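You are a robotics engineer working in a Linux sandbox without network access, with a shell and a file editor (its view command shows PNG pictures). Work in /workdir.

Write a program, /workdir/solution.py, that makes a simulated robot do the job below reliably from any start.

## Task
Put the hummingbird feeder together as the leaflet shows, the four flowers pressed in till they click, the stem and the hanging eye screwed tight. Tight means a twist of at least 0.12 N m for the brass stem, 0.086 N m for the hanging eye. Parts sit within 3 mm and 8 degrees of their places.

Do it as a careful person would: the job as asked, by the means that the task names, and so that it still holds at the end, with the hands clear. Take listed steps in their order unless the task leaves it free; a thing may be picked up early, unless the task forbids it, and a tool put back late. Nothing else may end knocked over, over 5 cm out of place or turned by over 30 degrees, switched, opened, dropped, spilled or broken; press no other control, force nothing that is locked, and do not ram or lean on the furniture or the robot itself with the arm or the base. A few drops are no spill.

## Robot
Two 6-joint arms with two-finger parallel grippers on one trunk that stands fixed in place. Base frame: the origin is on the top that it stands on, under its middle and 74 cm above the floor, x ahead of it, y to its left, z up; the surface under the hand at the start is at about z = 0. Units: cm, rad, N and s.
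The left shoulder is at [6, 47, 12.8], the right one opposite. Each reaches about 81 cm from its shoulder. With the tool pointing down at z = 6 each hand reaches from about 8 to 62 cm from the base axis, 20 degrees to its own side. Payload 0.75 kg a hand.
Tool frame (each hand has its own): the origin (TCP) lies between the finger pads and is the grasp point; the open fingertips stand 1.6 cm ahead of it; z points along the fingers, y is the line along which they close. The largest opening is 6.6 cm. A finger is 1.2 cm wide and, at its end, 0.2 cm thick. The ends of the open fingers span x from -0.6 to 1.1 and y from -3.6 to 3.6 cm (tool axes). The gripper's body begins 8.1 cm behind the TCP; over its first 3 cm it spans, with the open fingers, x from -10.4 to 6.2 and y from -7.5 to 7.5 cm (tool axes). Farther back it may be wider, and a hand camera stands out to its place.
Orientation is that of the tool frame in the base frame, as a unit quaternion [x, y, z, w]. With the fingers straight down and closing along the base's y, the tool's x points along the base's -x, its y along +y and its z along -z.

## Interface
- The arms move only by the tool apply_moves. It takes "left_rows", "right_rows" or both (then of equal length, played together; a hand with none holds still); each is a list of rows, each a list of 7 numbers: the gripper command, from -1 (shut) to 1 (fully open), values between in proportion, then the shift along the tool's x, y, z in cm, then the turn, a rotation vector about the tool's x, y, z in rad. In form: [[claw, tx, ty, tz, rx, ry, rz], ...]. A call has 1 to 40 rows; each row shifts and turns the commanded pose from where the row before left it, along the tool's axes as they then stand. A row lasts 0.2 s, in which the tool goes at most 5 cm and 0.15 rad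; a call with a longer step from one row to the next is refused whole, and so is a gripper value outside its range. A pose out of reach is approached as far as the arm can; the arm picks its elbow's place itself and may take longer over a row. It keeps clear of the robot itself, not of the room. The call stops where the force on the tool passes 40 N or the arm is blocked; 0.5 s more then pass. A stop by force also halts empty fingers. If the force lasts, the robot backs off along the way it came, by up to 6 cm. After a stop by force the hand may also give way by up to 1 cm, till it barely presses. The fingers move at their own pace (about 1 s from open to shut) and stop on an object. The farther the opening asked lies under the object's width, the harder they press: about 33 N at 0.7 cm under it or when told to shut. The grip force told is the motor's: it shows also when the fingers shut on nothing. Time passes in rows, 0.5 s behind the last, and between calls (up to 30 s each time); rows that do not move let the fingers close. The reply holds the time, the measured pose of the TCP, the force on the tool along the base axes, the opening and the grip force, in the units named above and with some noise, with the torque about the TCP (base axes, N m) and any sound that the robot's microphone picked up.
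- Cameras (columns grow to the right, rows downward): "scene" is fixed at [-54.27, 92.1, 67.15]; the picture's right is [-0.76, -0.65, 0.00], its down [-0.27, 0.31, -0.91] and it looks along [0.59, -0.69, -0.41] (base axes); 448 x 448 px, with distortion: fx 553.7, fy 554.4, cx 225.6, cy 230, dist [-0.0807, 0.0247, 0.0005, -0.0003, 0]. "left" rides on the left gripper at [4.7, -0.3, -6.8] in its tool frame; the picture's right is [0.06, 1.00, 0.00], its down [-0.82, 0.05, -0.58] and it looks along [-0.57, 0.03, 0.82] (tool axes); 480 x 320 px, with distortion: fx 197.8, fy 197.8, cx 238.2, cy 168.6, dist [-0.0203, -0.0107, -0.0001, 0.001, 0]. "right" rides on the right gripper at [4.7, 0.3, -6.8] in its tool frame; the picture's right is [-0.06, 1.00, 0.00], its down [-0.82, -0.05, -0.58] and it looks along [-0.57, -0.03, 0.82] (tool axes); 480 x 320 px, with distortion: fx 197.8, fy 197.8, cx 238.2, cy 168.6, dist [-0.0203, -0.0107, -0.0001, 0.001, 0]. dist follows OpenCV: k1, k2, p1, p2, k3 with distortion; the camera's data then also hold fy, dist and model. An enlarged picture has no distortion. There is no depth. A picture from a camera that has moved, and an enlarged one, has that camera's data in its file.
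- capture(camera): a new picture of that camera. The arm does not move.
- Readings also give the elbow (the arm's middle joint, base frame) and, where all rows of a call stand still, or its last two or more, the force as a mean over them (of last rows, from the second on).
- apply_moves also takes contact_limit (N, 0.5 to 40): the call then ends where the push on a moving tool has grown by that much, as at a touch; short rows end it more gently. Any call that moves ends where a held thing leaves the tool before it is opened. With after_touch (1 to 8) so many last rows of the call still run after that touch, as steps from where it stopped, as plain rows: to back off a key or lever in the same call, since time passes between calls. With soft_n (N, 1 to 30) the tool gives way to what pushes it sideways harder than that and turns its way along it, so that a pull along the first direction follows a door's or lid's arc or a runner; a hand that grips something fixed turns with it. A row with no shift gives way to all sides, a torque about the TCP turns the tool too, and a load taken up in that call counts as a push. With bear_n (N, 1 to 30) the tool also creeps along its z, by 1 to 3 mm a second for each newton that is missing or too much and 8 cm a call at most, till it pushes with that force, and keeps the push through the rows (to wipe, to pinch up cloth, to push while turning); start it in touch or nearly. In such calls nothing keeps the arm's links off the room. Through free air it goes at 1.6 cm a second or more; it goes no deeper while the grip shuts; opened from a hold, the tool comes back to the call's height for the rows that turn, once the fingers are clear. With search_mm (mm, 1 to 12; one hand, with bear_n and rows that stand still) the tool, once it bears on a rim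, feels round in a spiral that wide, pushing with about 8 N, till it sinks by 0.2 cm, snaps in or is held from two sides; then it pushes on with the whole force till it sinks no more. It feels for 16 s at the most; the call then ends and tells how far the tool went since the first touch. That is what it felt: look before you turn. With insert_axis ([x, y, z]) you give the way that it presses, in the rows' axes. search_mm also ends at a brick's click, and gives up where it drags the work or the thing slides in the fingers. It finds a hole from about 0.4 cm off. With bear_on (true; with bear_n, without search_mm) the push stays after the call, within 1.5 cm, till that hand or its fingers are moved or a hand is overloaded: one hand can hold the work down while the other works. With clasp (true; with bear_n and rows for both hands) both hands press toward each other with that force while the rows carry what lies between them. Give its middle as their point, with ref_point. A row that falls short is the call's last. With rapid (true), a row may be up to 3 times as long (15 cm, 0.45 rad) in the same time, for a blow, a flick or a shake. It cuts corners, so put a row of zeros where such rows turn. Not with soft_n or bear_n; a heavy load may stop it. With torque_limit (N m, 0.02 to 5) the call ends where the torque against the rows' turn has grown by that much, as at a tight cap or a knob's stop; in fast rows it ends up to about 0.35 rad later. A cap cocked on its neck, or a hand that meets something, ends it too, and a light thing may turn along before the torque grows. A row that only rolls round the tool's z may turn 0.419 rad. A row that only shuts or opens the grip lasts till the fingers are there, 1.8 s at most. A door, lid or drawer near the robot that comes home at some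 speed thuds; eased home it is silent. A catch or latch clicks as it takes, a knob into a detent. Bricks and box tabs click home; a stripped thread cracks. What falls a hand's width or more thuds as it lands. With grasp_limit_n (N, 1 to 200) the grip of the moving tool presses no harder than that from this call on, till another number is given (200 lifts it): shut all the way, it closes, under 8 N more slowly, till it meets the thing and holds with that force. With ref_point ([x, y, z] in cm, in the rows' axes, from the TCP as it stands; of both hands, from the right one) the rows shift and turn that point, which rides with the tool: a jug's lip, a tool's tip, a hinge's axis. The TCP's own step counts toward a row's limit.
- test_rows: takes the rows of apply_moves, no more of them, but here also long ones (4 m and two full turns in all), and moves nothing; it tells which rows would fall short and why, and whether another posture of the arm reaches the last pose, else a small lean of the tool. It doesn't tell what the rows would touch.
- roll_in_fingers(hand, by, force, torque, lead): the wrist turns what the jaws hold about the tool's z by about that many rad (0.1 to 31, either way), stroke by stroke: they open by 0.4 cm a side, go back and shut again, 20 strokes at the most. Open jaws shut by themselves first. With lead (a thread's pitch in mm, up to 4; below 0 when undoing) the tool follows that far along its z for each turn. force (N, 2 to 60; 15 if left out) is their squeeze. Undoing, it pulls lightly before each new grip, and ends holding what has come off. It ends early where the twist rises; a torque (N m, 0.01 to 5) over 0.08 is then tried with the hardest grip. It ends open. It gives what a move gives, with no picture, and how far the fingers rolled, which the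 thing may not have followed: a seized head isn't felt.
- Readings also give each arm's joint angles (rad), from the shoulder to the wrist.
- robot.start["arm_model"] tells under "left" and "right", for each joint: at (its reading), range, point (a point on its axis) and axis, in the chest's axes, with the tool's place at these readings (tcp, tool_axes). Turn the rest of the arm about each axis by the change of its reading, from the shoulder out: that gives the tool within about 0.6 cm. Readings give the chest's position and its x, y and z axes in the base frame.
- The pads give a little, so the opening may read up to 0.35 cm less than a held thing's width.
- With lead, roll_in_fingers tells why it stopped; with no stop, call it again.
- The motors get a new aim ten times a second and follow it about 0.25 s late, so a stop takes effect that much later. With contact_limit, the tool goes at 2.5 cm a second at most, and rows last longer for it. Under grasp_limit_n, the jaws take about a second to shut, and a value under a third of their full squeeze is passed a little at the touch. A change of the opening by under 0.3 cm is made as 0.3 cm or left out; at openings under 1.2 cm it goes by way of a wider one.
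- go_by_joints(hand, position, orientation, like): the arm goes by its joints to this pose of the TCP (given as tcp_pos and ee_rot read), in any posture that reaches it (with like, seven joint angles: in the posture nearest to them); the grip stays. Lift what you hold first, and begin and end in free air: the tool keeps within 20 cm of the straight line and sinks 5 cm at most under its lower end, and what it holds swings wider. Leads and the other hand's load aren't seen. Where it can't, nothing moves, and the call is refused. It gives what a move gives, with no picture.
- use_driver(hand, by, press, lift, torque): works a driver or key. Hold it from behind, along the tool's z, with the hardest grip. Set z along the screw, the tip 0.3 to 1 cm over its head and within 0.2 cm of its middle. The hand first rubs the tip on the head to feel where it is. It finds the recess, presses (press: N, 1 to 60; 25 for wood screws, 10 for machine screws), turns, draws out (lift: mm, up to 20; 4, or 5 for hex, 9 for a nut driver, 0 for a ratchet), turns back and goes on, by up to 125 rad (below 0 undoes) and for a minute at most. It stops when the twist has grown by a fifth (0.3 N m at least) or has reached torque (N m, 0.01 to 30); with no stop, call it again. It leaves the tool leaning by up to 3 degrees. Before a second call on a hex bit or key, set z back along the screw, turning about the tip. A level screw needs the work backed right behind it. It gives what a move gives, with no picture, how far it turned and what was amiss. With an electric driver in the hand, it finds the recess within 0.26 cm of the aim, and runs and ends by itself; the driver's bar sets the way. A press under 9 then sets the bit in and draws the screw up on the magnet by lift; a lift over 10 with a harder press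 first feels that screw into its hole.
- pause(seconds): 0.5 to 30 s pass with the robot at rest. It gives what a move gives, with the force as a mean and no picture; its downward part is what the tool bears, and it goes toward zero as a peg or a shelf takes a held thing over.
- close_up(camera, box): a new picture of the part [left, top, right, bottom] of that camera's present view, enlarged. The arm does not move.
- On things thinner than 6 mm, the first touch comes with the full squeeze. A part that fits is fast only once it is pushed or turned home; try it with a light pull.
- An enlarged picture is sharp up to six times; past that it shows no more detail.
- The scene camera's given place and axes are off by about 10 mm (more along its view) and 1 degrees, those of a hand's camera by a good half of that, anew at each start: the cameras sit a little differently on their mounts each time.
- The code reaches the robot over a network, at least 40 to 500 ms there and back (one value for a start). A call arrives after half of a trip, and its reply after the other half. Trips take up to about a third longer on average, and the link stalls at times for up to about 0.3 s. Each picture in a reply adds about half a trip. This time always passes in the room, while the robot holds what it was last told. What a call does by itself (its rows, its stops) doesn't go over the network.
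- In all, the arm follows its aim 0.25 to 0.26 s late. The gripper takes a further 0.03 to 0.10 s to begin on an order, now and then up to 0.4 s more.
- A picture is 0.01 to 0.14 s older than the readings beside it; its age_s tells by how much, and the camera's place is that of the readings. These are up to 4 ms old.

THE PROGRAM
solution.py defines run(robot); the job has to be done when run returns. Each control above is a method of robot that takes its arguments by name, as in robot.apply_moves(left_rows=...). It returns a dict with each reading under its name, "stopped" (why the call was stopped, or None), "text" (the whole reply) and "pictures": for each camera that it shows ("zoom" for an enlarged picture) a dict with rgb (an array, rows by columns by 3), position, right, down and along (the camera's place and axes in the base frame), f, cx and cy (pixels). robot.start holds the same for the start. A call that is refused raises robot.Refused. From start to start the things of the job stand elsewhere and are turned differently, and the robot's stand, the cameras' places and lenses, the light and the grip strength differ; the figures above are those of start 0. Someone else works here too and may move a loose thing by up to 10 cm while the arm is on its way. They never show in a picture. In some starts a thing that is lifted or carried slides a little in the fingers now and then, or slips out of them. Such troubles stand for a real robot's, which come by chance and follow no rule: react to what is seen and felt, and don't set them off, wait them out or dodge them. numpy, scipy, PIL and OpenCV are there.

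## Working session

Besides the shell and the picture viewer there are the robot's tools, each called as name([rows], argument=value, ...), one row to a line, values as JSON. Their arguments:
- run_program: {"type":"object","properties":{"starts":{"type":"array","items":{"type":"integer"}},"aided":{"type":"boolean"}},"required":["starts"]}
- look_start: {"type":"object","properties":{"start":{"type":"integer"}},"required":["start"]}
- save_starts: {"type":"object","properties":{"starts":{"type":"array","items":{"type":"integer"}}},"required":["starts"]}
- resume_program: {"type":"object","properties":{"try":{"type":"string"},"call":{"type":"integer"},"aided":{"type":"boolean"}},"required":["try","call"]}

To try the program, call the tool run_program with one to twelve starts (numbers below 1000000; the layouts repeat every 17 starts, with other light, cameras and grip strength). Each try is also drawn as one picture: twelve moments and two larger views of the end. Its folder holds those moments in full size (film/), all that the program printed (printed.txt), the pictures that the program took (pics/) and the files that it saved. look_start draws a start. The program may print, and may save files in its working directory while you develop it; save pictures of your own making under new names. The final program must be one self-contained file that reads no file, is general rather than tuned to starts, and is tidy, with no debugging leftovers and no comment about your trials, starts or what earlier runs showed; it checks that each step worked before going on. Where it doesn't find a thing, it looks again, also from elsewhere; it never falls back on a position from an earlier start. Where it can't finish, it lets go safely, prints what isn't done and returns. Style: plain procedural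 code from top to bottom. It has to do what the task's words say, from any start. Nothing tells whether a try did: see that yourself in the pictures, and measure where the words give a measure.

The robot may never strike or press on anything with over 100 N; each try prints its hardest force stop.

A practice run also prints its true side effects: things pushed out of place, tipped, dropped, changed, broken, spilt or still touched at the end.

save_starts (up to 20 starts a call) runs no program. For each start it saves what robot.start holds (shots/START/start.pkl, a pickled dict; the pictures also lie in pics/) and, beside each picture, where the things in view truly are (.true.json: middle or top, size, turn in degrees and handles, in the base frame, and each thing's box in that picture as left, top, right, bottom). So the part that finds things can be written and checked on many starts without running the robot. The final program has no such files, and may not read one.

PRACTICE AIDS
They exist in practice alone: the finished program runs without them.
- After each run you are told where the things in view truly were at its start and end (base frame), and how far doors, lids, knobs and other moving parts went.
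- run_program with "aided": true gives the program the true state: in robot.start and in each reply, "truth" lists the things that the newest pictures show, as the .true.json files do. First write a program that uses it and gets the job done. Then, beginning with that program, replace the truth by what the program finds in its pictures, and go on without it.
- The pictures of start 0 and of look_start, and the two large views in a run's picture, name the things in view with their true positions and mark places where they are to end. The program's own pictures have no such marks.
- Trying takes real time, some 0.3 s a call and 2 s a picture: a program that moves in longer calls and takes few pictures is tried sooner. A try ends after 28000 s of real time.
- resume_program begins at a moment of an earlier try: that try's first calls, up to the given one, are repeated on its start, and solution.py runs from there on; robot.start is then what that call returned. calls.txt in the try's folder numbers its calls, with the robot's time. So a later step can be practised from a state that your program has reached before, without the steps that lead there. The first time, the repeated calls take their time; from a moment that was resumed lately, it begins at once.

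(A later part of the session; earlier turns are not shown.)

```bash
cd /workdir && cat src/h_room* && cat src/b_arm*
```

```text
# ---------------------------------------------------------------- room to move

GAP_STEPS = np.array([0, 0.25, 0.5, 0.75, 1.0, 1.5, 2.0, 3.0, 4.0])
PEGS = np.array([[2.8, -4, 2.6], [2.8, 4, 2.6]])
# The gripper's rail, body, bracket and camera: opposite corners in the tool frame.
HAND_BOXES = [((-2.2, -7.5, -10), (2.2, 7.5, -7.6)), ((-4.2, -2.8, -22), (2.2, 2.8, -8)),
              ((-11.3, -2.5, -13.5), (-4, 2.5, -9)), ((2, -1, -9.4), (6.3, 1, -7.3))]
ELBOW_ROOM = 50.5  # how far to the side an elbow may go


def arm_points(hand, q, width, load=None):
    """Points of the hand, its load and the forearm's underside at joint readings q, and the gap each needs."""
    boxes = [np.stack(np.meshgrid(*[np.linspace(a, b, int((b - a) / 1.8) + 2) for a, b in zip(*box)]), axis=-1) for box in HAND_BOXES]
    points = np.vstack([*finger_points(width), *[box.reshape(-1, 3) for box in boxes]])
    if load:
        points = np.vstack([points, placed(skin(load["kind"])[::11], load["held"])])
    pos, rot, elbow = forward(hand, np.nan_to_num(q) + state["errors"][hand][:6])
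    wrist = pos - WRIST_TO_TCP * rot[..., 2]
    forearm = np.linspace(wrist, elbow, 15, axis=-2) - 3 * UP
    need = np.concatenate([np.interp(points[:, 2], [-7, 1.55], [1.3, 0.3]), np.full(15, 2.5)])
    return np.concatenate([points @ np.swapaxes(rot, -1, -2) + pos[..., None, :], forearm], axis=-2), need


def height_map(skip=None, planned=()):
    """How high the fixtures, the block's pegs, all parts but one and any planned parts stand on the table."""
    heights = state["fixtures"].copy()
    clouds = [part_points(part) for part in [*state["parts"], *planned] if part is not skip and "held" not in part]
    points = np.vstack(clouds + [placed(circle(0.3, 0) + peg, state["block"]) for peg in PEGS])
    np.maximum.at(heights, plan_cells(points), points[:, 2])
    return np.float32(np.where(heights > 0, heights, -10))


def obstacles(hand=None, skip=None, planned=()):
    """For each spot of the table the greatest height within each of GAP_STEPS, and, for a hand, the other arm."""
    heights, sizes = height_map(skip, planned), 2 * np.round(GAP_STEPS[1:] / PLAN_CELL).astype(int) + 1
    relief = np.dstack([cv2.dilate(heights, cv2.getStructuringElement(cv2.MORPH_ELLIPSE, (size, size))) for size in sizes])
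    other = OTHER.get(hand)
    return relief, other and KDTree(arm_points(other, joints(other), opening(other), load_of(other))[0])


def gaps_to_arm(arm, points):
    return arm.query(points, distance_upper_bound=4.5)[0] - 0.5


def gaps(around, points):
    """How far these points are from the obstacles around and from the block."""
    relief, other_arm = around
    gap = np.hypot(np.maximum(points[..., 2:] - relief[plan_cells(points)], 0), GAP_STEPS[:-1]).min(axis=-1)
    gap = np.minimum(gap, np.linalg.norm(np.maximum(abs(placed(points, inverse(state["block"]))) - BLOCK, 0), axis=-1))
    if other_arm:
        gap = np.minimum(gap, gaps_to_arm(other_arm, points))
    return np.maximum(gap, 1e-3)


def strain(hand, q):
    """How near postures come to the joints' ends and to full stretch; infinite where they cannot be had."""
    q = np.nan_to_num(q)
    room = np.maximum(np.minimum(q - JOINT_LOW, JOINT_HIGH - q), 1e-3)
    cost = ((0.12 / room) ** 2).sum(axis=-1) + (0.4 / np.maximum(q[..., 2] - UPPER_ARM_BEND, 1e-3)) ** 2
    return np.where((cost < 12) & (abs(forward(hand, q)[2][..., 1]) < ELBOW_ROOM), cost, np.inf)


def effort(hand, pos, rot, width, around):
    """The cost of each of these tool poses, by strain and by lack of room; infinite where there is none.
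    After a setback the costs are stirred, so that what has failed is not tried in just the same way again."""
    q = joints_for(hand, pos, rot)
    cost = strain(hand, q) + min(state["setbacks"], 2) * np.random.default_rng(state["setbacks"]).random(len(q))
    able = np.isfinite(cost)
    if able.any():
        points, need = arm_points(hand, q[able], width)
        tight = need / gaps(around, points)
        free = (tight.max(axis=1) < 1.4) & (points[..., 2] > 0.6 * need).all(axis=1)
        cost[able] += np.where(free, 2 * tight.max(axis=1) ** 2 + 0.03 * (tight ** 4).sum(axis=1), np.inf)
    return cost


def cheapest(hand, pos, rot, width, extra=0.0, skip=None):
    cost = effort(hand, pos, rot, width, obstacles(hand, skip)) + extra
    if not np.isfinite(cost.min()):
        raise Trouble("the %s hand finds no room" % hand)
    return pos[cost.argmin()], rot[cost.argmin()]


def lifted(hand, pose, by):
    """A pose that much higher, leaning in or out as far as the arm needs to get there with ease."""
    pos, leans = pose[0] + max(by, 0) * UP, np.arange(-10, 11) * 0.08 * (by > 0)
    rots = turn(np.outer(leans, heading(joints_for(hand, *pose)[0] + np.pi / 2))) @ pose[1]
    return pos, rots[np.argmin(strain(hand, joints_for(hand, pos, rots)) + 10 * abs(leans) + (leans != 0))]


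def load_of(hand):
    return next((part for part in state["parts"] if "held" in part and part["hand"] == hand), None)


def travel(hand, goal):
    """Go up, across and down to a pose; with a load, no higher than it takes to clear everything."""
    start, around, ways = tool_pose(hand), obstacles(hand), []
    for detour in (False, True):
        for height in range(3, 34, 3):
            ends = [lifted(hand, pose, height - pose[0][2]) for pose in (start, goal)]
            stops = [joints_for(hand, *pose) for pose in ends]
            if detour:
                stops.insert(1, joints_for(hand, *survey_pose(hand, 28, 20, height, -0.8, 0, 0)))
            if np.isnan(stops).any():
                continue
            route = np.vstack([sweep(hand, a, b) for a, b in zip(stops, stops[1:])])
            points, need = arm_points(hand, route, opening(hand), load_of(hand))
            room = min((np.minimum(gaps(around, points), points[..., 2]) - need).min(), 1.5)
            up_and_down = np.linspace([joints(hand), joints_for(hand, *goal)], [stops[0], stops[-1]], 14)[1:]
            points, need = arm_points(hand, up_and_down.reshape(-1, 6), opening(hand), load_of(hand))
            room = min(room, (gaps_to_arm(around[1], points) - need).min())
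            if abs(forward(hand, route)[2][:, 1]).max() < ELBOW_ROOM + 1:
                ways.append((room - 0.01 * abs(height - (0 if load_of(hand) else 14)) - 0.3 * detour, ends, route))
    room, ends, route = max(ways, key=lambda way: way[0], default=(-9, None, None))
    if room < -1:
        raise Trouble("the %s arm finds no way" % hand)
    if ends[0][0][2] > start[0][2] + 0.5:
        go(hand, ends[0])
    follow(hand, route)
    if ends[1][0][2] > goal[0][2] + 0.5:
        go(hand, goal)


def park_pose(hand):
    return survey_pose(hand, 33, 38, 25, 0, 0, 0)


def park(hand):
    if np.linalg.norm(tool_pose(hand)[0] - park_pose(hand)[0]) > 5:
        travel(hand, park_pose(hand))


def land(hand, goal, point, clear, limit=11, step=0.6, below=0.0):
    """From clear cm above, bring a point of the tool down on its goal; False if it meets something first."""
    go(hand, raised(hand, goal, clear))
    settle(hand, goal, point)
    return sink(hand, point, placed(point, goal)[2] - below, limit, step)


def ease(hand):
    """Take the push off what the hand rests on."""
    for _ in range(3):
        if push(hand) > 6:
            bear(hand, 2)


def press(hand, force):
    """Build up a downward push of about this many N on what the hand rests on."""
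    for _ in range(9):
        if push(hand) < force - 1.5:
            bear(hand, force)


# ---------------------------------------------------------------- arms

UPPER_ARM, UPPER_ARM_BEND, FOREARM, WRIST_TO_TCP = 30.594, 0.1974, 30.0, 19.97
JOINT_LOW = np.array([-3.0, -1.75, 0.15, -2.0, 0.3, -2.95])
JOINT_HIGH = np.array([3.0, 1.18, 3.0, 2.0, 2.16, 2.95])
FULL_OPENING = 6.6
SHOULDER_SAG = 0.0008  # rad for each cm of reach
SHOULDER_GIVE = 0.001  # rad for each N
JOG = np.array([0.008, 0, -0.014, -0.02, 0.022, 0.02])  # frees the joints and hardly moves the TCP


def forward(hand, q):
    """TCP position, tool rotation and elbow position at joint angles q (one set or many)."""
    waist = about(2, q[..., 0])
    elbow = state["shoulder"][hand] + UPPER_ARM * (waist @ about(1, q[..., 1] + UPPER_ARM_BEND))[..., 2]
    forearm = waist @ about(1, q[..., 1] + q[..., 2])
    rot = forearm @ about(2, q[..., 3]) @ about(1, q[..., 4]) @ about(2, q[..., 5])
    return elbow + FOREARM * forearm[..., 2] + WRIST_TO_TCP * rot[..., 2], rot, elbow


def joints_for(hand, pos, rot):
    """Joint readings that truly put the tool at this pose (or these poses); nan if out of reach."""
    wrist = pos - WRIST_TO_TCP * rot[..., 2] - state["shoulder"][hand]
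    span = np.linalg.norm(wrist, axis=-1)
    waist = np.arctan2(wrist[..., 1], wrist[..., 0])
    slope = np.arccos(wrist[..., 2] / span)
    reach = np.clip(span, 1.0, UPPER_ARM + FOREARM - 1e-6)
    upper = slope - np.arccos((reach ** 2 + UPPER_ARM ** 2 - FOREARM ** 2) / (2 * reach * UPPER_ARM))
    lower = slope + np.arccos((reach ** 2 + FOREARM ** 2 - UPPER_ARM ** 2) / (2 * reach * FOREARM))
    m = np.swapaxes(about(2, waist) @ about(1, lower), -1, -2) @ rot
    q = np.stack([waist, upper - UPPER_ARM_BEND, lower - upper + UPPER_ARM_BEND,
                  np.arctan2(m[..., 1, 2], m[..., 0, 2]), np.arccos(np.clip(m[..., 2, 2], -1, 1)),
                  np.arctan2(m[..., 2, 1], -m[..., 2, 0])], axis=-1)
    return np.where((span > reach)[..., None], np.nan, q - state["errors"][hand][:6])


def reachable(hand, q):
    if np.isnan(q).any():
        raise Trouble("a pose is out of the %s arm's reach" % hand)
    return q


def joints(hand):
    """Joint readings, signed so that both arms count alike."""
    flip = -SIDE[hand]
    return np.delete(state["reading"][hand + "_joint angles"], 2) * [flip, 1, 1, flip, 1, flip]


def aimed_joints(hand):
    return joints_for(hand, *state["aim"][hand]) + state["errors"][hand][:6]


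def read_pose(hand):
    return np.array(state["reading"][hand + "_tcp_pos"], float), forward(hand, joints(hand))[1]


def corrected(hand, q, tcp):
    """Where the tool truly is: the reading, corrected by the calibrated joint offsets."""
    pos, rot, _ = forward(hand, q + state["errors"][hand][:6])
    return pos + tcp - forward(hand, q)[0], rot


def tool_pose(hand):
    return corrected(hand, joints(hand), read_pose(hand)[0])


def opening(hand):
    return state["reading"][hand + "_grip_width"]


def reach_of(hand, pos):
    return np.linalg.norm((pos - state["shoulder"][hand])[..., :2], axis=-1)


def push(hand):
    """Downward push in N as the shoulder feels it; the other joints' friction drops out."""
    reading, pos = state["reading"], read_pose(hand)[0]
    torque = np.cross(pos - state["shoulder"][hand], reading[hand + "_wrist_force"])
    torque += 100 * np.array(reading[hand + "_moment"])
    return -torque @ about(2, joints(hand)[0])[:, 1] / reach_of(hand, pos)


def listen(reply):
    state["heard"] += [line for line in reply["text"].splitlines() if line.startswith("heard")]
    return reply


def play(hand, aims, rest=1, **options):
    """Command the tool through a list of poses; returns why it was stopped, if it was."""
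    poses, claw = [state["aim"][hand], *aims], 2 * state["claw"][hand] / FULL_OPENING - 1
    poses += poses[-1:] * rest
    rows = [[claw, *(a[1].T @ (b[0] - a[0])), *(a[1].T @ turn_between(a[1], b[1]))] for a, b in zip(poses, poses[1:])]
    for first in range(0, len(rows), 40):
        batch = np.array(rows[first:first + 40], float).tolist()
        state["reading"] = listen(state["robot"].apply_moves(**{hand + "_rows": batch}, **options))
        state["aim"][hand] = poses[first + len(batch)]
        if state["reading"]["stopped"]:
            state["aim"] = {each: read_pose(each) for each in HANDS}
            return state["reading"]["stopped"]
    return None


def between(start, end, step, swing=0.12):
    """Evenly spaced poses on the straight way from one pose to another."""
    shift, spin = end[0] - start[0], turn_between(start[1], end[1])
    count = int(np.ceil(max(np.linalg.norm(shift) / step, np.linalg.norm(spin) / swing, 1e-6)))
    return [(start[0] + shift * i / count, turn(spin * i / count) @ start[1]) for i in range(1, count + 1)]


def drive(hand, route, rest=1, **options):
    """Command the arm through a list of joint angles."""
    aims = [state["aim"][hand]]
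    for pose in zip(*forward(hand, reachable(hand, np.array(route)))[:2]):
        aims += between(aims[-1], pose, 4.0, 0.145)
    stopped = play(hand, aims[1:], rest, **options)
    if stopped:
        raise Trouble("the %s arm was stopped: %s" % (hand, stopped))


def with_lag(hand, route, lag):
    """Commands for a route: the joints trail them, and the shoulder much more so when it lifts."""
    lag = np.tile(lag, (len(route), 1))
    lifting = np.diff(route[:, 1], prepend=joints(hand)[1]) < 0
    sag = -SHOULDER_SAG * reach_of(hand, forward(hand, route)[0])
    lag[:, 1] = np.where(lifting, np.minimum(lag[:, 1], sag), np.maximum(lag[:, 1], -0.006))
    return route + lag


def straight(hand, start, goal, step=1.5):
    """Joint angles along the straight way between two true poses."""
    return reachable(hand, joints_for(hand, *map(np.array, zip(*between(start, goal, step)))))


def go(hand, goal, step=1.5):
    drive(hand, with_lag(hand, straight(hand, tool_pose(hand), goal, step), aimed_joints(hand) - joints(hand)))


def raised(hand, pose, by):
    """The pose that the shoulder alone lifts this one to."""
    q = reachable(hand, joints_for(hand, *pose)) + state["errors"][hand][:6]
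    q[1] -= by / reach_of(hand, pose[0])
    return forward(hand, q)[:2]


def landing(hand, point, height):
    """The pose that the shoulder alone takes the tool to, for a point of it to be at this height."""
    pos, rot = tool_pose(hand)
    shoulder, waist = state["shoulder"][hand], about(2, joints(hand)[0] + state["errors"][hand][0])
    outward, _, up = (pos + rot @ point - shoulder) @ waist
    swing = turn(waist[:, 1] * (np.arctan2(up, outward) - np.arcsin((height - shoulder[2]) / np.hypot(up, outward))))
    return shoulder + swing @ (pos - shoulder), swing @ rot


def settle(hand, goal, point, within=0.07):
    """Set all joints but the shoulder so that a point of the tool will land on its goal. The joints stick,
    so each try jogs them loose and lets them arrive from the same side."""
    target = goal[0] + goal[1] @ point
    for attempt in range(14):
        pos, rot = landing(hand, point, target[2])
        off = joints_for(hand, *goal) - joints_for(hand, pos, rot)
        off[1] = 0
        if np.linalg.norm(pos + rot @ point - target) < within * (1 + attempt / 10) and abs(off).max() < 0.02:
            return
        if attempt:
            state["trail"][hand] += off / min(attempt, 2)
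        aim = joints(hand) + off + state["trail"][hand]
        aim[1] = aimed_joints(hand)[1]
        drive(hand, [aim + JOG, aim + JOG, aim])


def sink(hand, point, height, limit, step=0.15):
    """Lower a point of the tool by the shoulder alone, which keeps it from straying.
    False if the hand bears with limit N before it is at that height."""
    for _ in range(50):
        pos, rot = tool_pose(hand)
        gap = (pos + rot @ point)[2] - height
        if gap < 0.07 or push(hand) >= limit:
            break
        aim = aimed_joints(hand)
        aim[1] = max(aim[1], joints(hand)[1] - 0.008) + min(step, max(0.7 * gap, 0.1)) / reach_of(hand, pos)
        drive(hand, [aim])
    return gap < 0.07


def set_claw(hand, width, **options):
    state["claw"][hand] = float(np.clip(width, 0, FULL_OPENING))
    play(hand, [], **options)


def roll(hand, angle, point, step=0.4, **options):
    """Roll the wrist about a point of the tool; returns why it was stopped, if it was."""
    pos, rot = state["aim"][hand]
    rots = rot @ about(2, np.linspace(0, angle, int(abs(angle) / step) + 2)[1:])
    stopped = play(hand, [(pos, r) for r in rots], ref_point=list(map(float, point)), **options)
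    if not stopped:
        state["aim"][hand] = pos + (rot - rots[-1]) @ point, rots[-1]
    return stopped


def bear(hand, force):
    """Set the shoulder to push down with about this many N; its friction holds it between -5 and 4."""
    aim = aimed_joints(hand)
    aim[1] += np.clip(force - push(hand), -25, 15) * SHOULDER_GIVE
    drive(hand, [aim], rest=0)


def sweep(hand, q_from, q_to):
    """Joint angles along an arc round the shoulder, with height and reach changing evenly."""
    ends = forward(hand, np.array([q_from, q_to]) + state["errors"][hand][:6])[0] - state["shoulder"][hand]
    angle, reach = np.arctan2(ends[:, 1], ends[:, 0]), np.hypot(ends[:, 0], ends[:, 1])
    length = np.linalg.norm([np.ptp(angle) * reach.max(), np.ptp(reach), np.ptp(ends[:, 2])])
    change = q_to - q_from
    swing = abs(change[[0, 3, 5]]).sum() + abs(change[[1, 2, 4]].sum())
    count = int(max(length / 2.0, swing / 0.09)) + 2
    share = (1 - np.cos(np.linspace(0, np.pi, count + 1))) / 2
    plain = q_from + np.outer(share, change)
    rot = forward(hand, plain + state["errors"][hand][:6])[1]
    angle, reach, height = (np.interp(share, [0, 1], v) for v in (angle, reach, ends[:, 2]))
    pos = np.column_stack([reach * np.cos(angle), reach * np.sin(angle), height]) + state["shoulder"][hand]
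    route = joints_for(hand, pos, rot)[1:]
    return route if ((route > JOINT_LOW - 0.05) & (route < JOINT_HIGH + 0.05)).all() else plain[1:]


def follow(hand, route):
    drive(hand, with_lag(hand, route, np.zeros(6)), rest=2)
```

```bash
cd /workdir && cat ed.py seg.sh && ls -d */ | head -30 && ./seg.sh 056_47 770 796 200
```

```text
def sub(f,a,b,n=1):
    f='/workdir/src/'+f if '/' not in f else f
    import glob; f=glob.glob(f+'*')[0]
    s=open(f).read(); assert s.count(a)>=1,(f,a); open(f,'w').write(s.replace(a,b) if n==0 else s.replace(a,b,n))
def cut(f,start,end):
    import glob; f=glob.glob('/workdir/src/'+f+'*')[0]
    s=open(f).read(); i=s.index(start); j=s.index(end,i+1) if end else len(s); t=s[i:j]; open(f,'w').write(s[:i]+s[j:]); return t
def put(f,name,text):
    """replace a whole top-level function"""
    import glob,re; f=glob.glob('/workdir/src/'+f+'*')[0]
    s=open(f).read(); i=s.index('def %s('%name); m=re.search(r'\n\n\n(?=\S)',s[i:]); j=i+m.start() if m else len(s.rstrip('\n'))
    open(f,'w').write(s[:i]+text.strip('\n')+s[j:])
#!/bin/bash
# seg.sh run from to : trace lines between call numbers
awk -v a=$2 -v b=$3 '{ if ($1 ~ /^[0-9]+$/) n=$1; if (n>=a && n<=b && NF) print }' $(ls runs/$1/trace.txt 2>/dev/null || echo runs/$1/printed.txt) | sed -E 's/ +/ /g; s/ grip \{.*//; s/\[ /[/g; s/ \]/]/g' | cut -c1-${4:-150}
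__pycache__/
pics/
runs/
shots/
src/
src_old_033/
src_old_034/
src_old_035/
src_old_035pre/
src_old_046/
src_old_054/
src_old_055/
src_old_056/
start0/awk: fatal: cannot open file `runs/056_47/printed.txt' for reading: No such file or directory
```

```bash
cd /workdir && cat src/dev.py && cat rv.py | head -60
```

```text
# ================================================================ DEV ONLY
import pickle, time, traceback, copy, sys
np.set_printoptions(precision=2, suppress=True, linewidth=170)
LOG = []; EVENTS = []; FIXED = {}
class Spy:
    def __init__(s, robot): s.r = robot; s.start = robot.start; s.Refused = robot.Refused; s.n = 0; s.truth = robot.start.get('truth')
    def __getattr__(s, name):
        def call(**kw):
            r = getattr(s.r, name)(**kw); s.n += 1
            if r.get('truth'): s.truth = r['truth']
            e = {k: v for k, v in r.items() if k not in ('pictures', 'text')}
            e['pictures'] = {c: dict(p, rgb=cv2.imencode('.jpg', p['rgb'][..., ::-1], [1, 97, cv2.IMWRITE_JPEG_SAMPLING_FACTOR, cv2.IMWRITE_JPEG_SAMPLING_FACTOR_444])[1]) for c, p in r.get('pictures', {}).items()}
            if e['pictures']: e['state'] = copy.deepcopy({k: state[k] for k in ('parts', 'feeder', 'site', 'claw', 'aim', 'trail', 'errors', 'block', 'setbacks') if k in state})
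            heard = [l for l in r['text'].splitlines() if l.startswith('heard')]; e['heard'] = heard
            LOG.append((name, kw, e))
            if r.get('stopped'): say('stopped:', r['stopped'][:90])
            if heard: say(*heard)
            return r
        return call
DEPTH = [0]
TRACE = []; _print = print; MOST_SETBACKS = 6
def say(*a): TRACE.append(' '.join(map(str, ('%4d %5.0f %s' % (state['robot'].n, state['reading']['clock'], ' ' * DEPTH[0]),) + a)))
def print(*a):
    say('PRINT', *a); _print(state['robot'].n, ' '.join(map(str, a))[:170])
def dev_truth(name, near=None):
    T = [t for t in (state['robot'].truth or []) if name in t['name'] and (name != 'feeder')]
    return sorted(T, key=lambda t: 0 if near is None else np.linalg.norm(t['centre'] - near))
def vs(kind, pose):
    c = middle_of(single(kind), pose); T = dev_truth(kind, c)
    return '%s %s t%.0f' % (kind, c, np.degrees(tipped(pose))) + (' | true t%d err %s' % (T[0]['tilt'], c - T[0]['centre']) if T else '')
LAST = {}
def trace(name, before=None, after=None):
    f = globals().get(name)
    if f is None: return
    def g(*a, **k):
        if before: say(name, before(*a, **k))
        DEPTH[0] += bool(before)
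        try: r = f(*a, **k)
        finally: DEPTH[0] -= bool(before)
        LAST[name] = r
        if after:
            t = after(r, *a, **k)
            if t is not None: say(name + ':', t)
        if name in ('sight_held', 'sight_feeder', 'sight_standing', 'sight_across', 'aim'): EVENTS.append((state['robot'].n, name, copy.deepcopy(r), a[1]['kind'] if len(a) > 1 and isinstance(a[1], dict) else None))
        return r
    globals()[name] = g
def hand_state(h): return '%s tip %s push %.1f w %.2f' % (h[0].upper(), placed(TIP, tool_pose(h)), push(h), opening(h))
for n in ('set_dish', 'fit_cover', 'set_flower', 'fit_screw', 'fit_moat', 'free_hands', 'look_around', 'tighten_stem', 'tighten_eye', 'hold_feeder', 'screw_down', 'press_flower'): trace(n, lambda *a: '=====')
for n in ('fit', 'locate', 'recognise', 'best_grip'): trace(n)
for n in ('take_stock', 'look_around'): trace(n, None, lambda r, *a: ' '.join('%s%.0f%s' % (p['kind'], np.degrees(tipped(p['pose'])), centre(p)[:2].round().astype(int)) for p in state['parts']))
trace('nudge', lambda p: p['kind']); trace('best_push', None, lambda r, *a: '%s %s %s' % (r[0], r[1][0], r[2][0]))
trace('choose_site', None, lambda r: r)
trace('take', lambda p: p['kind'], lambda r, p: '%s %s skew %.2f foot %s' % (hand_state(r[0]), r[1], skew_of(p), p['held'][0]))
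trace('identify', None, lambda r, h, p: '%s %.2f %s  grip %s' % (h, LAST['recognise'][0], vs(p['kind'], LAST['recognise'][1]), {k: round(float(v), 2) for k, v in LAST['best_grip'].items() if k != 'hand'}))
trace('sight_across', None, lambda r, v, p: '%.2f %s' % (LAST['locate'][1], vs(p['kind'], r)))
trace('in_line', None, lambda r, p, h: '%s felt %.2f' % (r, h))
trace('swing_round', lambda h, p, y: '%.2f' % (y[0] - bearing(state['site'] - state['shoulder'][h])), lambda r, *a: r)
trace('twist', None, lambda r, h: '%.2f %s other %.0f' % (r, hand_state(h), push(OTHER[h])))
trace('sight_standing', None, lambda r, v, p: '%.2f %s' % (LAST['locate'][1], vs(p['kind'], r)))
trace('sight_held', None, lambda r, v, p, *a: '%.2f %s  held %s ax %s' % (fit(single(p['kind']), r, [v], 0.01, 0.001)[1], vs(p['kind'], r), p['held'][0], p['held'][1][:2, 2]))
trace('sight_feeder', None, lambda r, v, *a: '%.2f %s lean %s' % (LAST['locate'][1], vs('cover', compose(r, (2.1 * UP, np.eye(3)))) if fitted('cover') else vs('dish', r), r[1][:2, 2]))
trace('put_down', lambda h, p, s: p['kind'], lambda r, h, p, s: vs(p['kind'], p['pose']))
trace('enter', lambda h, p, *a: p['kind'])
def aim_note(r, h, p, entry, viewer):
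    tool = tool_pose(h); d = placed(p['held'][0], r) - placed(p['held'][0], tool); A = about(2, bearing(tool[1][:, 0])); t = ''
    T, F = dev_truth(p['kind'], placed(p['held'][0], tool)), dev_truth('cover' if fitted('cover') else 'dish')
    if T and F and p['kind'] != 'flower': t = 'true %s' % (np.append(np.subtract(F[0]['centre'], T[0]['centre'])[:2], entry[2] - T[0]['foot_top_z'][0]) @ A)
    elif T: t = 'true z %.2f' % (entry[2] - T[0]['foot_top_z'][0])
    return 'move %s %s' % (d @ A, t)
trace('aim', None, aim_note)
trace('sink', None, lambda r, h, pt, z, *a: '%s gap %.2f %s' % (r, placed(pt, tool_pose(h))[2] - z, hand_state(h)))
trace('bear', None, lambda r, h, f: '%.0f %s' % (f, hand_state(h)) if push(h) > 19 and opening(h) < 0.5 else None)
trace('roll', None, lambda r, h, a, *b, **k: None if a < 0.1 else 'q5 %.2f Mz %.2f %s other %.0f' % (joints(h)[5], state['reading'][h + '_moment'][2], hand_state(h), push(OTHER[h])))
STEPS.update(dish=set_dish, cover=fit_cover, stem=partial(fit_screw, 'stem'), moat=fit_moat, eye=partial(fit_screw, 'eye'))
main_run = run
def run(robot):
    t0 = time.time()
    try:
        main_run(Spy(robot))
    except Exception:
        print(' > '.join('%s:%d' % (f.name, f.lineno) for f in traceback.extract_tb(sys.exc_info()[2]) if f.name != 'g'), repr(sys.exc_info()[1]))
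    finally:
        st = {k: v for k, v in robot.start.items() if k != 'pictures'}
        pickle.dump(dict(start=st, log=LOG, events=EVENTS, fixed={k: state.get(k) for k in ('errors', 'wood', 'tips', 'table', 'fixtures', 'block')}), open('log.pkl', 'wb'))
        open('trace.txt', 'w').write('\n'.join(TRACE) + '\n')
        print('calls', len(LOG), 'real', round(time.time() - t0), 'cpu', round(time.process_time()), 'clock', state['reading']['clock'])
"""view fits of a full run: python3 rv.py run n1 n2 ..."""
from off import *
from common import grid
import copy
class Run:
    def __init__(s, name):
        s.name = name; s.D = pickle.load(open(glob.glob('runs/%s/log.pkl' % name)[0], 'rb')); s.log = s.D['log']
    def at(s, n):
        """state and view at picture call n"""
        C.begin(Fake(s.D['start'])); C.state.update(copy.deepcopy(s.D['fixed']))
        C.state['reading'] = next((r for _, _, r in s.log[:n][::-1] if 'left_joint angles' in r), s.D['start'])
        name, kw, r = s.log[n - 1]; C.state.update(copy.deepcopy(r.get('state', {}))); C.state['errors'] = s.D['fixed']['errors']
        if not r['pictures']: return None
        v = C.make_view(kw['camera'], dec(list(r['pictures'].values())[0])); v['truth'] = r.get('truth') or []; v['n'] = n
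        return v
    def events(s, n): return [e for e in s.D['events'] if e[0] == n]
def full(v, items, k=2, text=''):
    im = cv2.resize(np.clip(v['rgb'], 0, 255).astype(np.uint8), None, fx=k, fy=k, interpolation=cv2.INTER_CUBIC)
    for (m, p), cl in zip(items, [(0, 255, 255), (255, 0, 255), (0, 255, 0)] * 3):
        for x, y in (C.outline(m, p, v)[2] + .5) * k - .5: cv2.circle(im, (int(x * 8), int(y * 8)), 7, cl, -1, cv2.LINE_AA, 3)
    cv2.putText(im, text, (2, 14), 0, 0.5, (255, 255, 255), 1, cv2.LINE_AA); return im
def items_of(R, n):
    out = []
    for _, name, pose, kind in R.events(n):
        if name in ('sight_held', 'sight_loose', 'sight_standing', 'sight_across'): out.append((C.single(kind), pose))
        if name == 'sight_feeder': out.append((C.shape(*[(k, round(p['seat'][0][2], 1)) for k in ('cover', 'dish', 'stem', 'moat') for p in C.fitted(k)]), pose))
    return out
if __name__ == '__main__':
    ims = []; crop = False
    for a in sys.argv[1:]:
        if a == '-c': crop = True
        elif '_' in a: R = Run(a)
        else:
            v = R.at(int(a)); it = items_of(R, int(a))
            ims.append(draw(v, it[:1], 400, text=a) if crop else full(v, it, 1.5, R.name + ' ' + a))
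    grid(ims, 4 if crop else 2)
```

```bash
cd /workdir && ls runs | tail -30 && ls runs/056*47*
```

```text
054_start23
054_start24
054_start25
054_start26
054_start27
054_start28
055_start29
055_start30
055_start31
055_start32
055_start33
055_start34
055_start35
055_start36
055_start41
055_start42
055_start43
055_start44
056_start30
056_start37
056_start38
056_start39
056_start40
056_start45
056_start46
056_start47
056_start48
056_start49
056_start50
056_start61
calls.txt
film
film.png
log.pkl
pics
printed.txt
solution.py
trace.txt
```

```bash
cd /workdir && ./seg.sh 056_start47 765 796 200; echo; ./seg.sh 055_start32 990 1010 200; cat cl.py
```

```text
 774 1512 sink: False gap 1.65 L tip [21.16 3.47 3.65] push 15.1 w 0.00
 777 1514 sight_held: 0.71 eye [17.45 -0.75 20.64] t1 | true t0 err [0.75 0.05 -0.06] held [0.35 0.06 1.84] ax [0.01 0.01]
 777 1514 sight_feeder: 0.60 cover [18.88 -1.28 3.4] t0 | true t0 err [0.78 0.12 -0.1] lean [0. -0.]
 777 1514 aim: move [1.54 -0.18 -2.34] true [1.51 -0.21 -2.4]
 790 1534 stopped: stopped in row 2 (left hand): the force on the tool passed its limit at 40 N (the readings
 790 1536 PRINT Setback: the right arm was stopped: stopped in row 2 (left hand): the force on the tool passed its limit at 40 N (the readings are from after the stop); the commanded pose is now the m
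 790 1536 free_hands =====
 795 1550 sight_held: 0.60 eye [18.93 -1.48 22.16] t0 | true t1 err [0.83 0.12 -0.04] held [0.46 0. 1.8] ax [0.01 0.01]
 795 1550 put_down eye

 990 1501 sight_held: 0.75 eye [23.32 0.18 21.21] t1 | true t2 err [-0.08 0.08 -0.09] held [0.37 -0.01 1.72] ax [0.04 -0.]
 990 1501 sight_feeder: 0.61 cover [21.97 -0.42 3.26] t0 | true t0 err [0.17 0.18 -0.24] lean [0.01 0.]
 990 1501 aim: move [1.41 0.09 -3.05] true [1.74 0.16 -2.8]
1006 1520 stopped: stopped in row 2 (right hand): the force on the tool passed its limit at 40 N (the reading
1006 1521 PRINT Setback: the left arm was stopped: stopped in row 2 (right hand): the force on the tool passed its limit at 40 N (the readings are from after the stop); the commanded pose is now the m
1006 1521 free_hands =====
"""raw calls: cl.py run a b [hand]"""
from rv import *
R=Run(sys.argv[1])
for n in range(int(sys.argv[2]),int(sys.argv[3])+1):
    name,kw,r=R.log[n-1]
    try: R.at(n)
    except KeyError: pass
    hs=[h for h in C.HANDS if h+'_rows' in kw] or sys.argv[4:]
    print(n,name[:7],'%.1f'%r.get('clock',0),*['%s rows %d tip %s push %.1f w %.2f F %s M %s'%(h[0],len(kw.get(h+'_rows',[])),C.placed(C.TIP,C.tool_pose(h)),C.push(h),C.opening(h),r[h+'_wrist_force'],r[h+'_moment']) for h in (C.HANDS if '-b' in sys.argv else hs) if h+'_moment' in r],*r['heard'],(r.get('stopped') or '')[:60])
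```

```bash
cd /workdir && export OMP_NUM_THREADS=1 OPENBLAS_NUM_THREADS=1 && python3 cl.py 056_start47 772 792 -b | cut -c1-260; python3 cl.py 055_start32 1000 1007 -b | cut -c1-260
```

```text
772 apply_m 1509.7 l rows 2 tip [21.14  3.63  3.65] push 10.9 w 0.00 F [-1.5, 6.1, 12.1] M [-0.03, -0.12, -0.02] r rows 0 tip [17.55 -0.53 19.78] push -0.2 w 1.74 F [-0.1, -2.9, -0.6] M [-0.03, 0.1, -0.02] 
773 apply_m 1511.0 l rows 2 tip [21.16  3.51  3.65] push 11.8 w 0.00 F [-0.1, 6.4, 13.1] M [0.02, -0.07, -0.03] r rows 0 tip [17.55 -0.53 19.77] push 0.2 w 1.74 F [0.0, -1.6, 0.0] M [-0.03, 0.01, 0.0] 
774 apply_m 1512.4 l rows 2 tip [21.16  3.47  3.65] push 15.1 w 0.00 F [-2.0, 7.1, 16.6] M [-0.07, -0.11, 0.04] r rows 0 tip [17.55 -0.53 19.77] push -0.2 w 1.74 F [-1.4, -2.7, -0.7] M [-0.02, 0.01, -0.02] 
775 apply_m 1513.7 l rows 0 tip [21.13  3.44  3.64] push 12.5 w 0.00 F [-0.4, 6.0, 13.7] M [-0.04, -0.11, 0.05] r rows 2 tip [17.42 -0.66 18.79] push 0.7 w 1.74 F [5.2, 22.1, 5.1] M [-0.37, 0.12, 0.03] 
776 capture 0.0 
777 close_u 0.0 
778 apply_m 1517.9 l rows 0 tip [21.12  3.38  3.66] push 14.4 w 0.00 F [-1.8, 4.5, 15.6] M [-0.09, 0.0, 0.02] r rows 3 tip [18.6  -1.32 17.73] push 0.5 w 1.74 F [5.5, 21.1, 4.2] M [-0.34, -0.01, -0.01] 
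779 apply_m 1519.7 l rows 0 tip [21.12  3.36  3.66] push 14.9 w 0.00 F [-2.9, 5.0, 16.1] M [-0.1, -0.09, 0.08] r rows 4 tip [19.56 -1.61 17.76] push 0.9 w 1.74 F [5.3, 20.8, 4.6] M [-0.37, -0.03, -0.06] 
780 apply_m 1521.5 l rows 0 tip [21.11  3.34  3.66] push 14.2 w 0.00 F [-2.4, 4.7, 15.3] M [-0.11, -0.07, 0.02] r rows 4 tip [18.83 -1.46 17.86] push 0.8 w 1.74 F [3.9, 18.4, 4.2] M [-0.36, -0.01, -0.06] 
781 apply_m 1523.3 l rows 0 tip [21.12  3.31  3.65] push 14.9 w 0.00 F [-2.2, 4.0, 15.9] M [-0.08, -0.16, 0.08] r rows 4 tip [18.85 -1.4  17.78] push 0.6 w 1.74 F [5.4, 20.8, 4.3] M [-0.35, -0.02, -0.03] 
782 apply_m 1524.6 l rows 0 tip [21.12  3.3   3.65] push 14.6 w 0.00 F [-1.2, 3.2, 15.3] M [-0.09, -0.21, 0.12] r rows 2 tip [18.82 -1.4  17.79] push -0.5 w 1.74 F [-1.7, -3.0, -1.1] M [0.05, -0.09, 0.0] 
783 apply_m 1526.0 l rows 0 tip [21.12  3.29  3.65] push 14.8 w 0.00 F [-2.2, 2.7, 15.6] M [-0.08, -0.15, 0.06] r rows 2 tip [18.85 -1.4  17.79] push -0.8 w 1.74 F [-1.8, -10.2, -2.5] M [0.17, 0.06, 0.02] 
784 apply_m 1527.4 l rows 0 tip [21.12  3.28  3.65] push 12.6 w 0.00 F [-1.2, 0.8, 12.8] M [-0.08, -0.26, 0.13] r rows 2 tip [18.82 -1.42 17.73] push 2.8 w 1.74 F [-1.1, -2.6, 2.9] M [-0.24, -0.05, -0.03] 
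785 apply_m 1528.8 l rows 0 tip [21.12  3.27  3.65] push 14.8 w 0.00 F [-1.7, 3.0, 15.4] M [-0.11, -0.27, 0.14] r rows 2 tip [18.81 -1.37 17.36] push -0.4 w 1.74 F [-2.9, -8.3, -1.3] M [-0.13, -0.06, -0.03] 
786 apply_m 1530.1 l rows 0 tip [21.12  3.26  3.65] push 12.4 w 0.00 F [-0.6, 1.1, 12.5] M [-0.09, -0.33, 0.18] r rows 2 tip [18.81 -1.37 17.29] push 2.9 w 1.74 F [-0.1, -1.9, 3.3] M [-0.29, -0.02, 0.0] 
787 apply_m 1531.5 l rows 0 tip [21.11  3.26  3.65] push 14.8 w 0.00 F [-0.3, 1.6, 15.0] M [-0.11, -0.26, 0.13] r rows 2 tip [18.8  -1.34 16.92] push 1.5 w 1.74 F [-1.5, -5.9, 0.4] M [0.18, -0.03, 0.02] 
788 apply_m 1532.9 l rows 0 tip [21.11  3.26  3.66] push 13.0 w 0.00 F [0.7, 1.0, 13.1] M [-0.09, -0.22, 0.11] r rows 2 tip [18.8  -1.34 16.87] push 2.7 w 1.74 F [-1.1, 0.2, 3.4] M [-0.3, 0.1, -0.06] 
789 apply_m 1534.2 l rows 0 tip [21.11  3.25  3.66] push 15.6 w 0.00 F [-2.1, 1.6, 15.9] M [-0.12, -0.37, 0.14] r rows 2 tip [18.81 -1.31 16.43] push -1.4 w 1.74 F [-3.4, -13.0, -3.6] M [0.33, -0.08, -0.01] 
790 apply_m 1536.0 l rows 0 tip [21.05  3.21  3.67] push 0.5 w 0.00 F [-0.3, 1.3, 0.5] M [-0.07, -0.09, 0.1] r rows 2 tip [18.73 -1.32 16.14] push 6.3 w 1.74 F [2.0, 8.9, 7.9] M [-0.31, 0.0, -0.05] stopped in row 2 (left hand): the force on the tool passed i
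791 apply_m 1537.7 l rows 0 tip [21.2   3.    4.31] push 3.9 w 0.00 F [0.2, -1.6, 3.8] M [-0.02, 0.02, 0.05] r rows 4 tip [18.73 -1.49 20.06] push -6.1 w 1.74 F [-3.0, -11.6, -9.1] M [0.36, -0.09, 0.03] 
792 apply_m 1539.8 l rows 6 tip [21.76  4.77 10.31] push -7.0 w 0.00 F [-1.1, -0.4, -7.9] M [-0.17, -0.23, 0.29] r rows 0 tip [18.76 -1.46 20.11] push -4.0 w 1.74 F [-1.9, -8.2, -6.2] M [0.3, -0.02, 0.02] 
1000 apply_m 1514.3 l rows 2 tip [22.07 -0.2  17.68] push 2.5 w 1.74 F [-0.7, 2.1, 3.0] M [0.34, 0.21, -0.05] r rows 0 tip [18.74 -4.5   3.38] push 16.6 w 0.00 F [-1.2, -3.4, 17.5] M [0.05, -0.05, -0.09] 
1001 apply_m 1515.4 l rows 2 tip [22.11 -0.25 17.26] push -3.4 w 1.74 F [-4.1, 12.7, -5.0] M [-0.04, 0.05, -0.04] r rows 0 tip [18.74 -4.5   3.38] push 17.1 w 0.00 F [-1.1, -4.2, 18.1] M [0.04, -0.09, -0.1] 
1002 apply_m 1516.5 l rows 2 tip [22.04 -0.27 17.16] push 1.8 w 1.74 F [-2.4, 4.9, 1.6] M [0.24, -0.03, -0.02] r rows 0 tip [18.75 -4.48  3.41] push 17.5 w 0.00 F [-0.8, -2.2, 18.2] M [0.04, -0.06, -0.12] 
1003 apply_m 1517.5 l rows 2 tip [22.09 -0.29 16.73] push -1.3 w 1.74 F [-3.6, 11.3, -2.5] M [0.03, 0.11, -0.02] r rows 0 tip [18.75 -4.48  3.41] push 16.0 w 0.00 F [-0.3, -4.1, 16.9] M [0.06, -0.08, -0.1] 
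1004 apply_m 1518.6 l rows 2 tip [22.16 -0.31 16.46] push -3.2 w 1.74 F [-5.1, 15.1, -5.5] M [-0.33, -0.05, 0.01] r rows 0 tip [18.75 -4.47  3.41] push 17.6 w 0.00 F [-1.0, -2.3, 18.1] M [0.12, -0.06, -0.08] 
1005 apply_m 1519.7 l rows 2 tip [22.13 -0.29 16.34] push 3.7 w 1.74 F [2.3, -3.8, 4.9] M [0.31, 0.24, -0.08] r rows 0 tip [18.75 -4.47  3.41] push 17.5 w 0.00 F [-0.6, -2.6, 18.2] M [0.05, -0.05, -0.11] 
1006 apply_m 1520.8 l rows 2 tip [22.3  -0.25 16.05] push 5.7 w 1.74 F [6.4, -14.4, 8.1] M [0.38, 0.23, -0.03] r rows 0 tip [18.85 -4.41  3.46] push 1.4 w 0.00 F [0.4, 2.9, 1.1] M [-0.07, 0.04, -0.14] stopped in row 2 (right hand): the force on the tool passed
1007 apply_m 1522.2 l rows 4 tip [21.99 -0.13 20.56] push -5.4 w 1.74 F [-7.1, 17.7, -9.7] M [-0.31, -0.21, 0.03] r rows 0 tip [18.87 -4.28  3.97] push 2.4 w 0.00 F [0.5, -0.2, 2.6] M [-0.04, -0.16, -0.01] 
```

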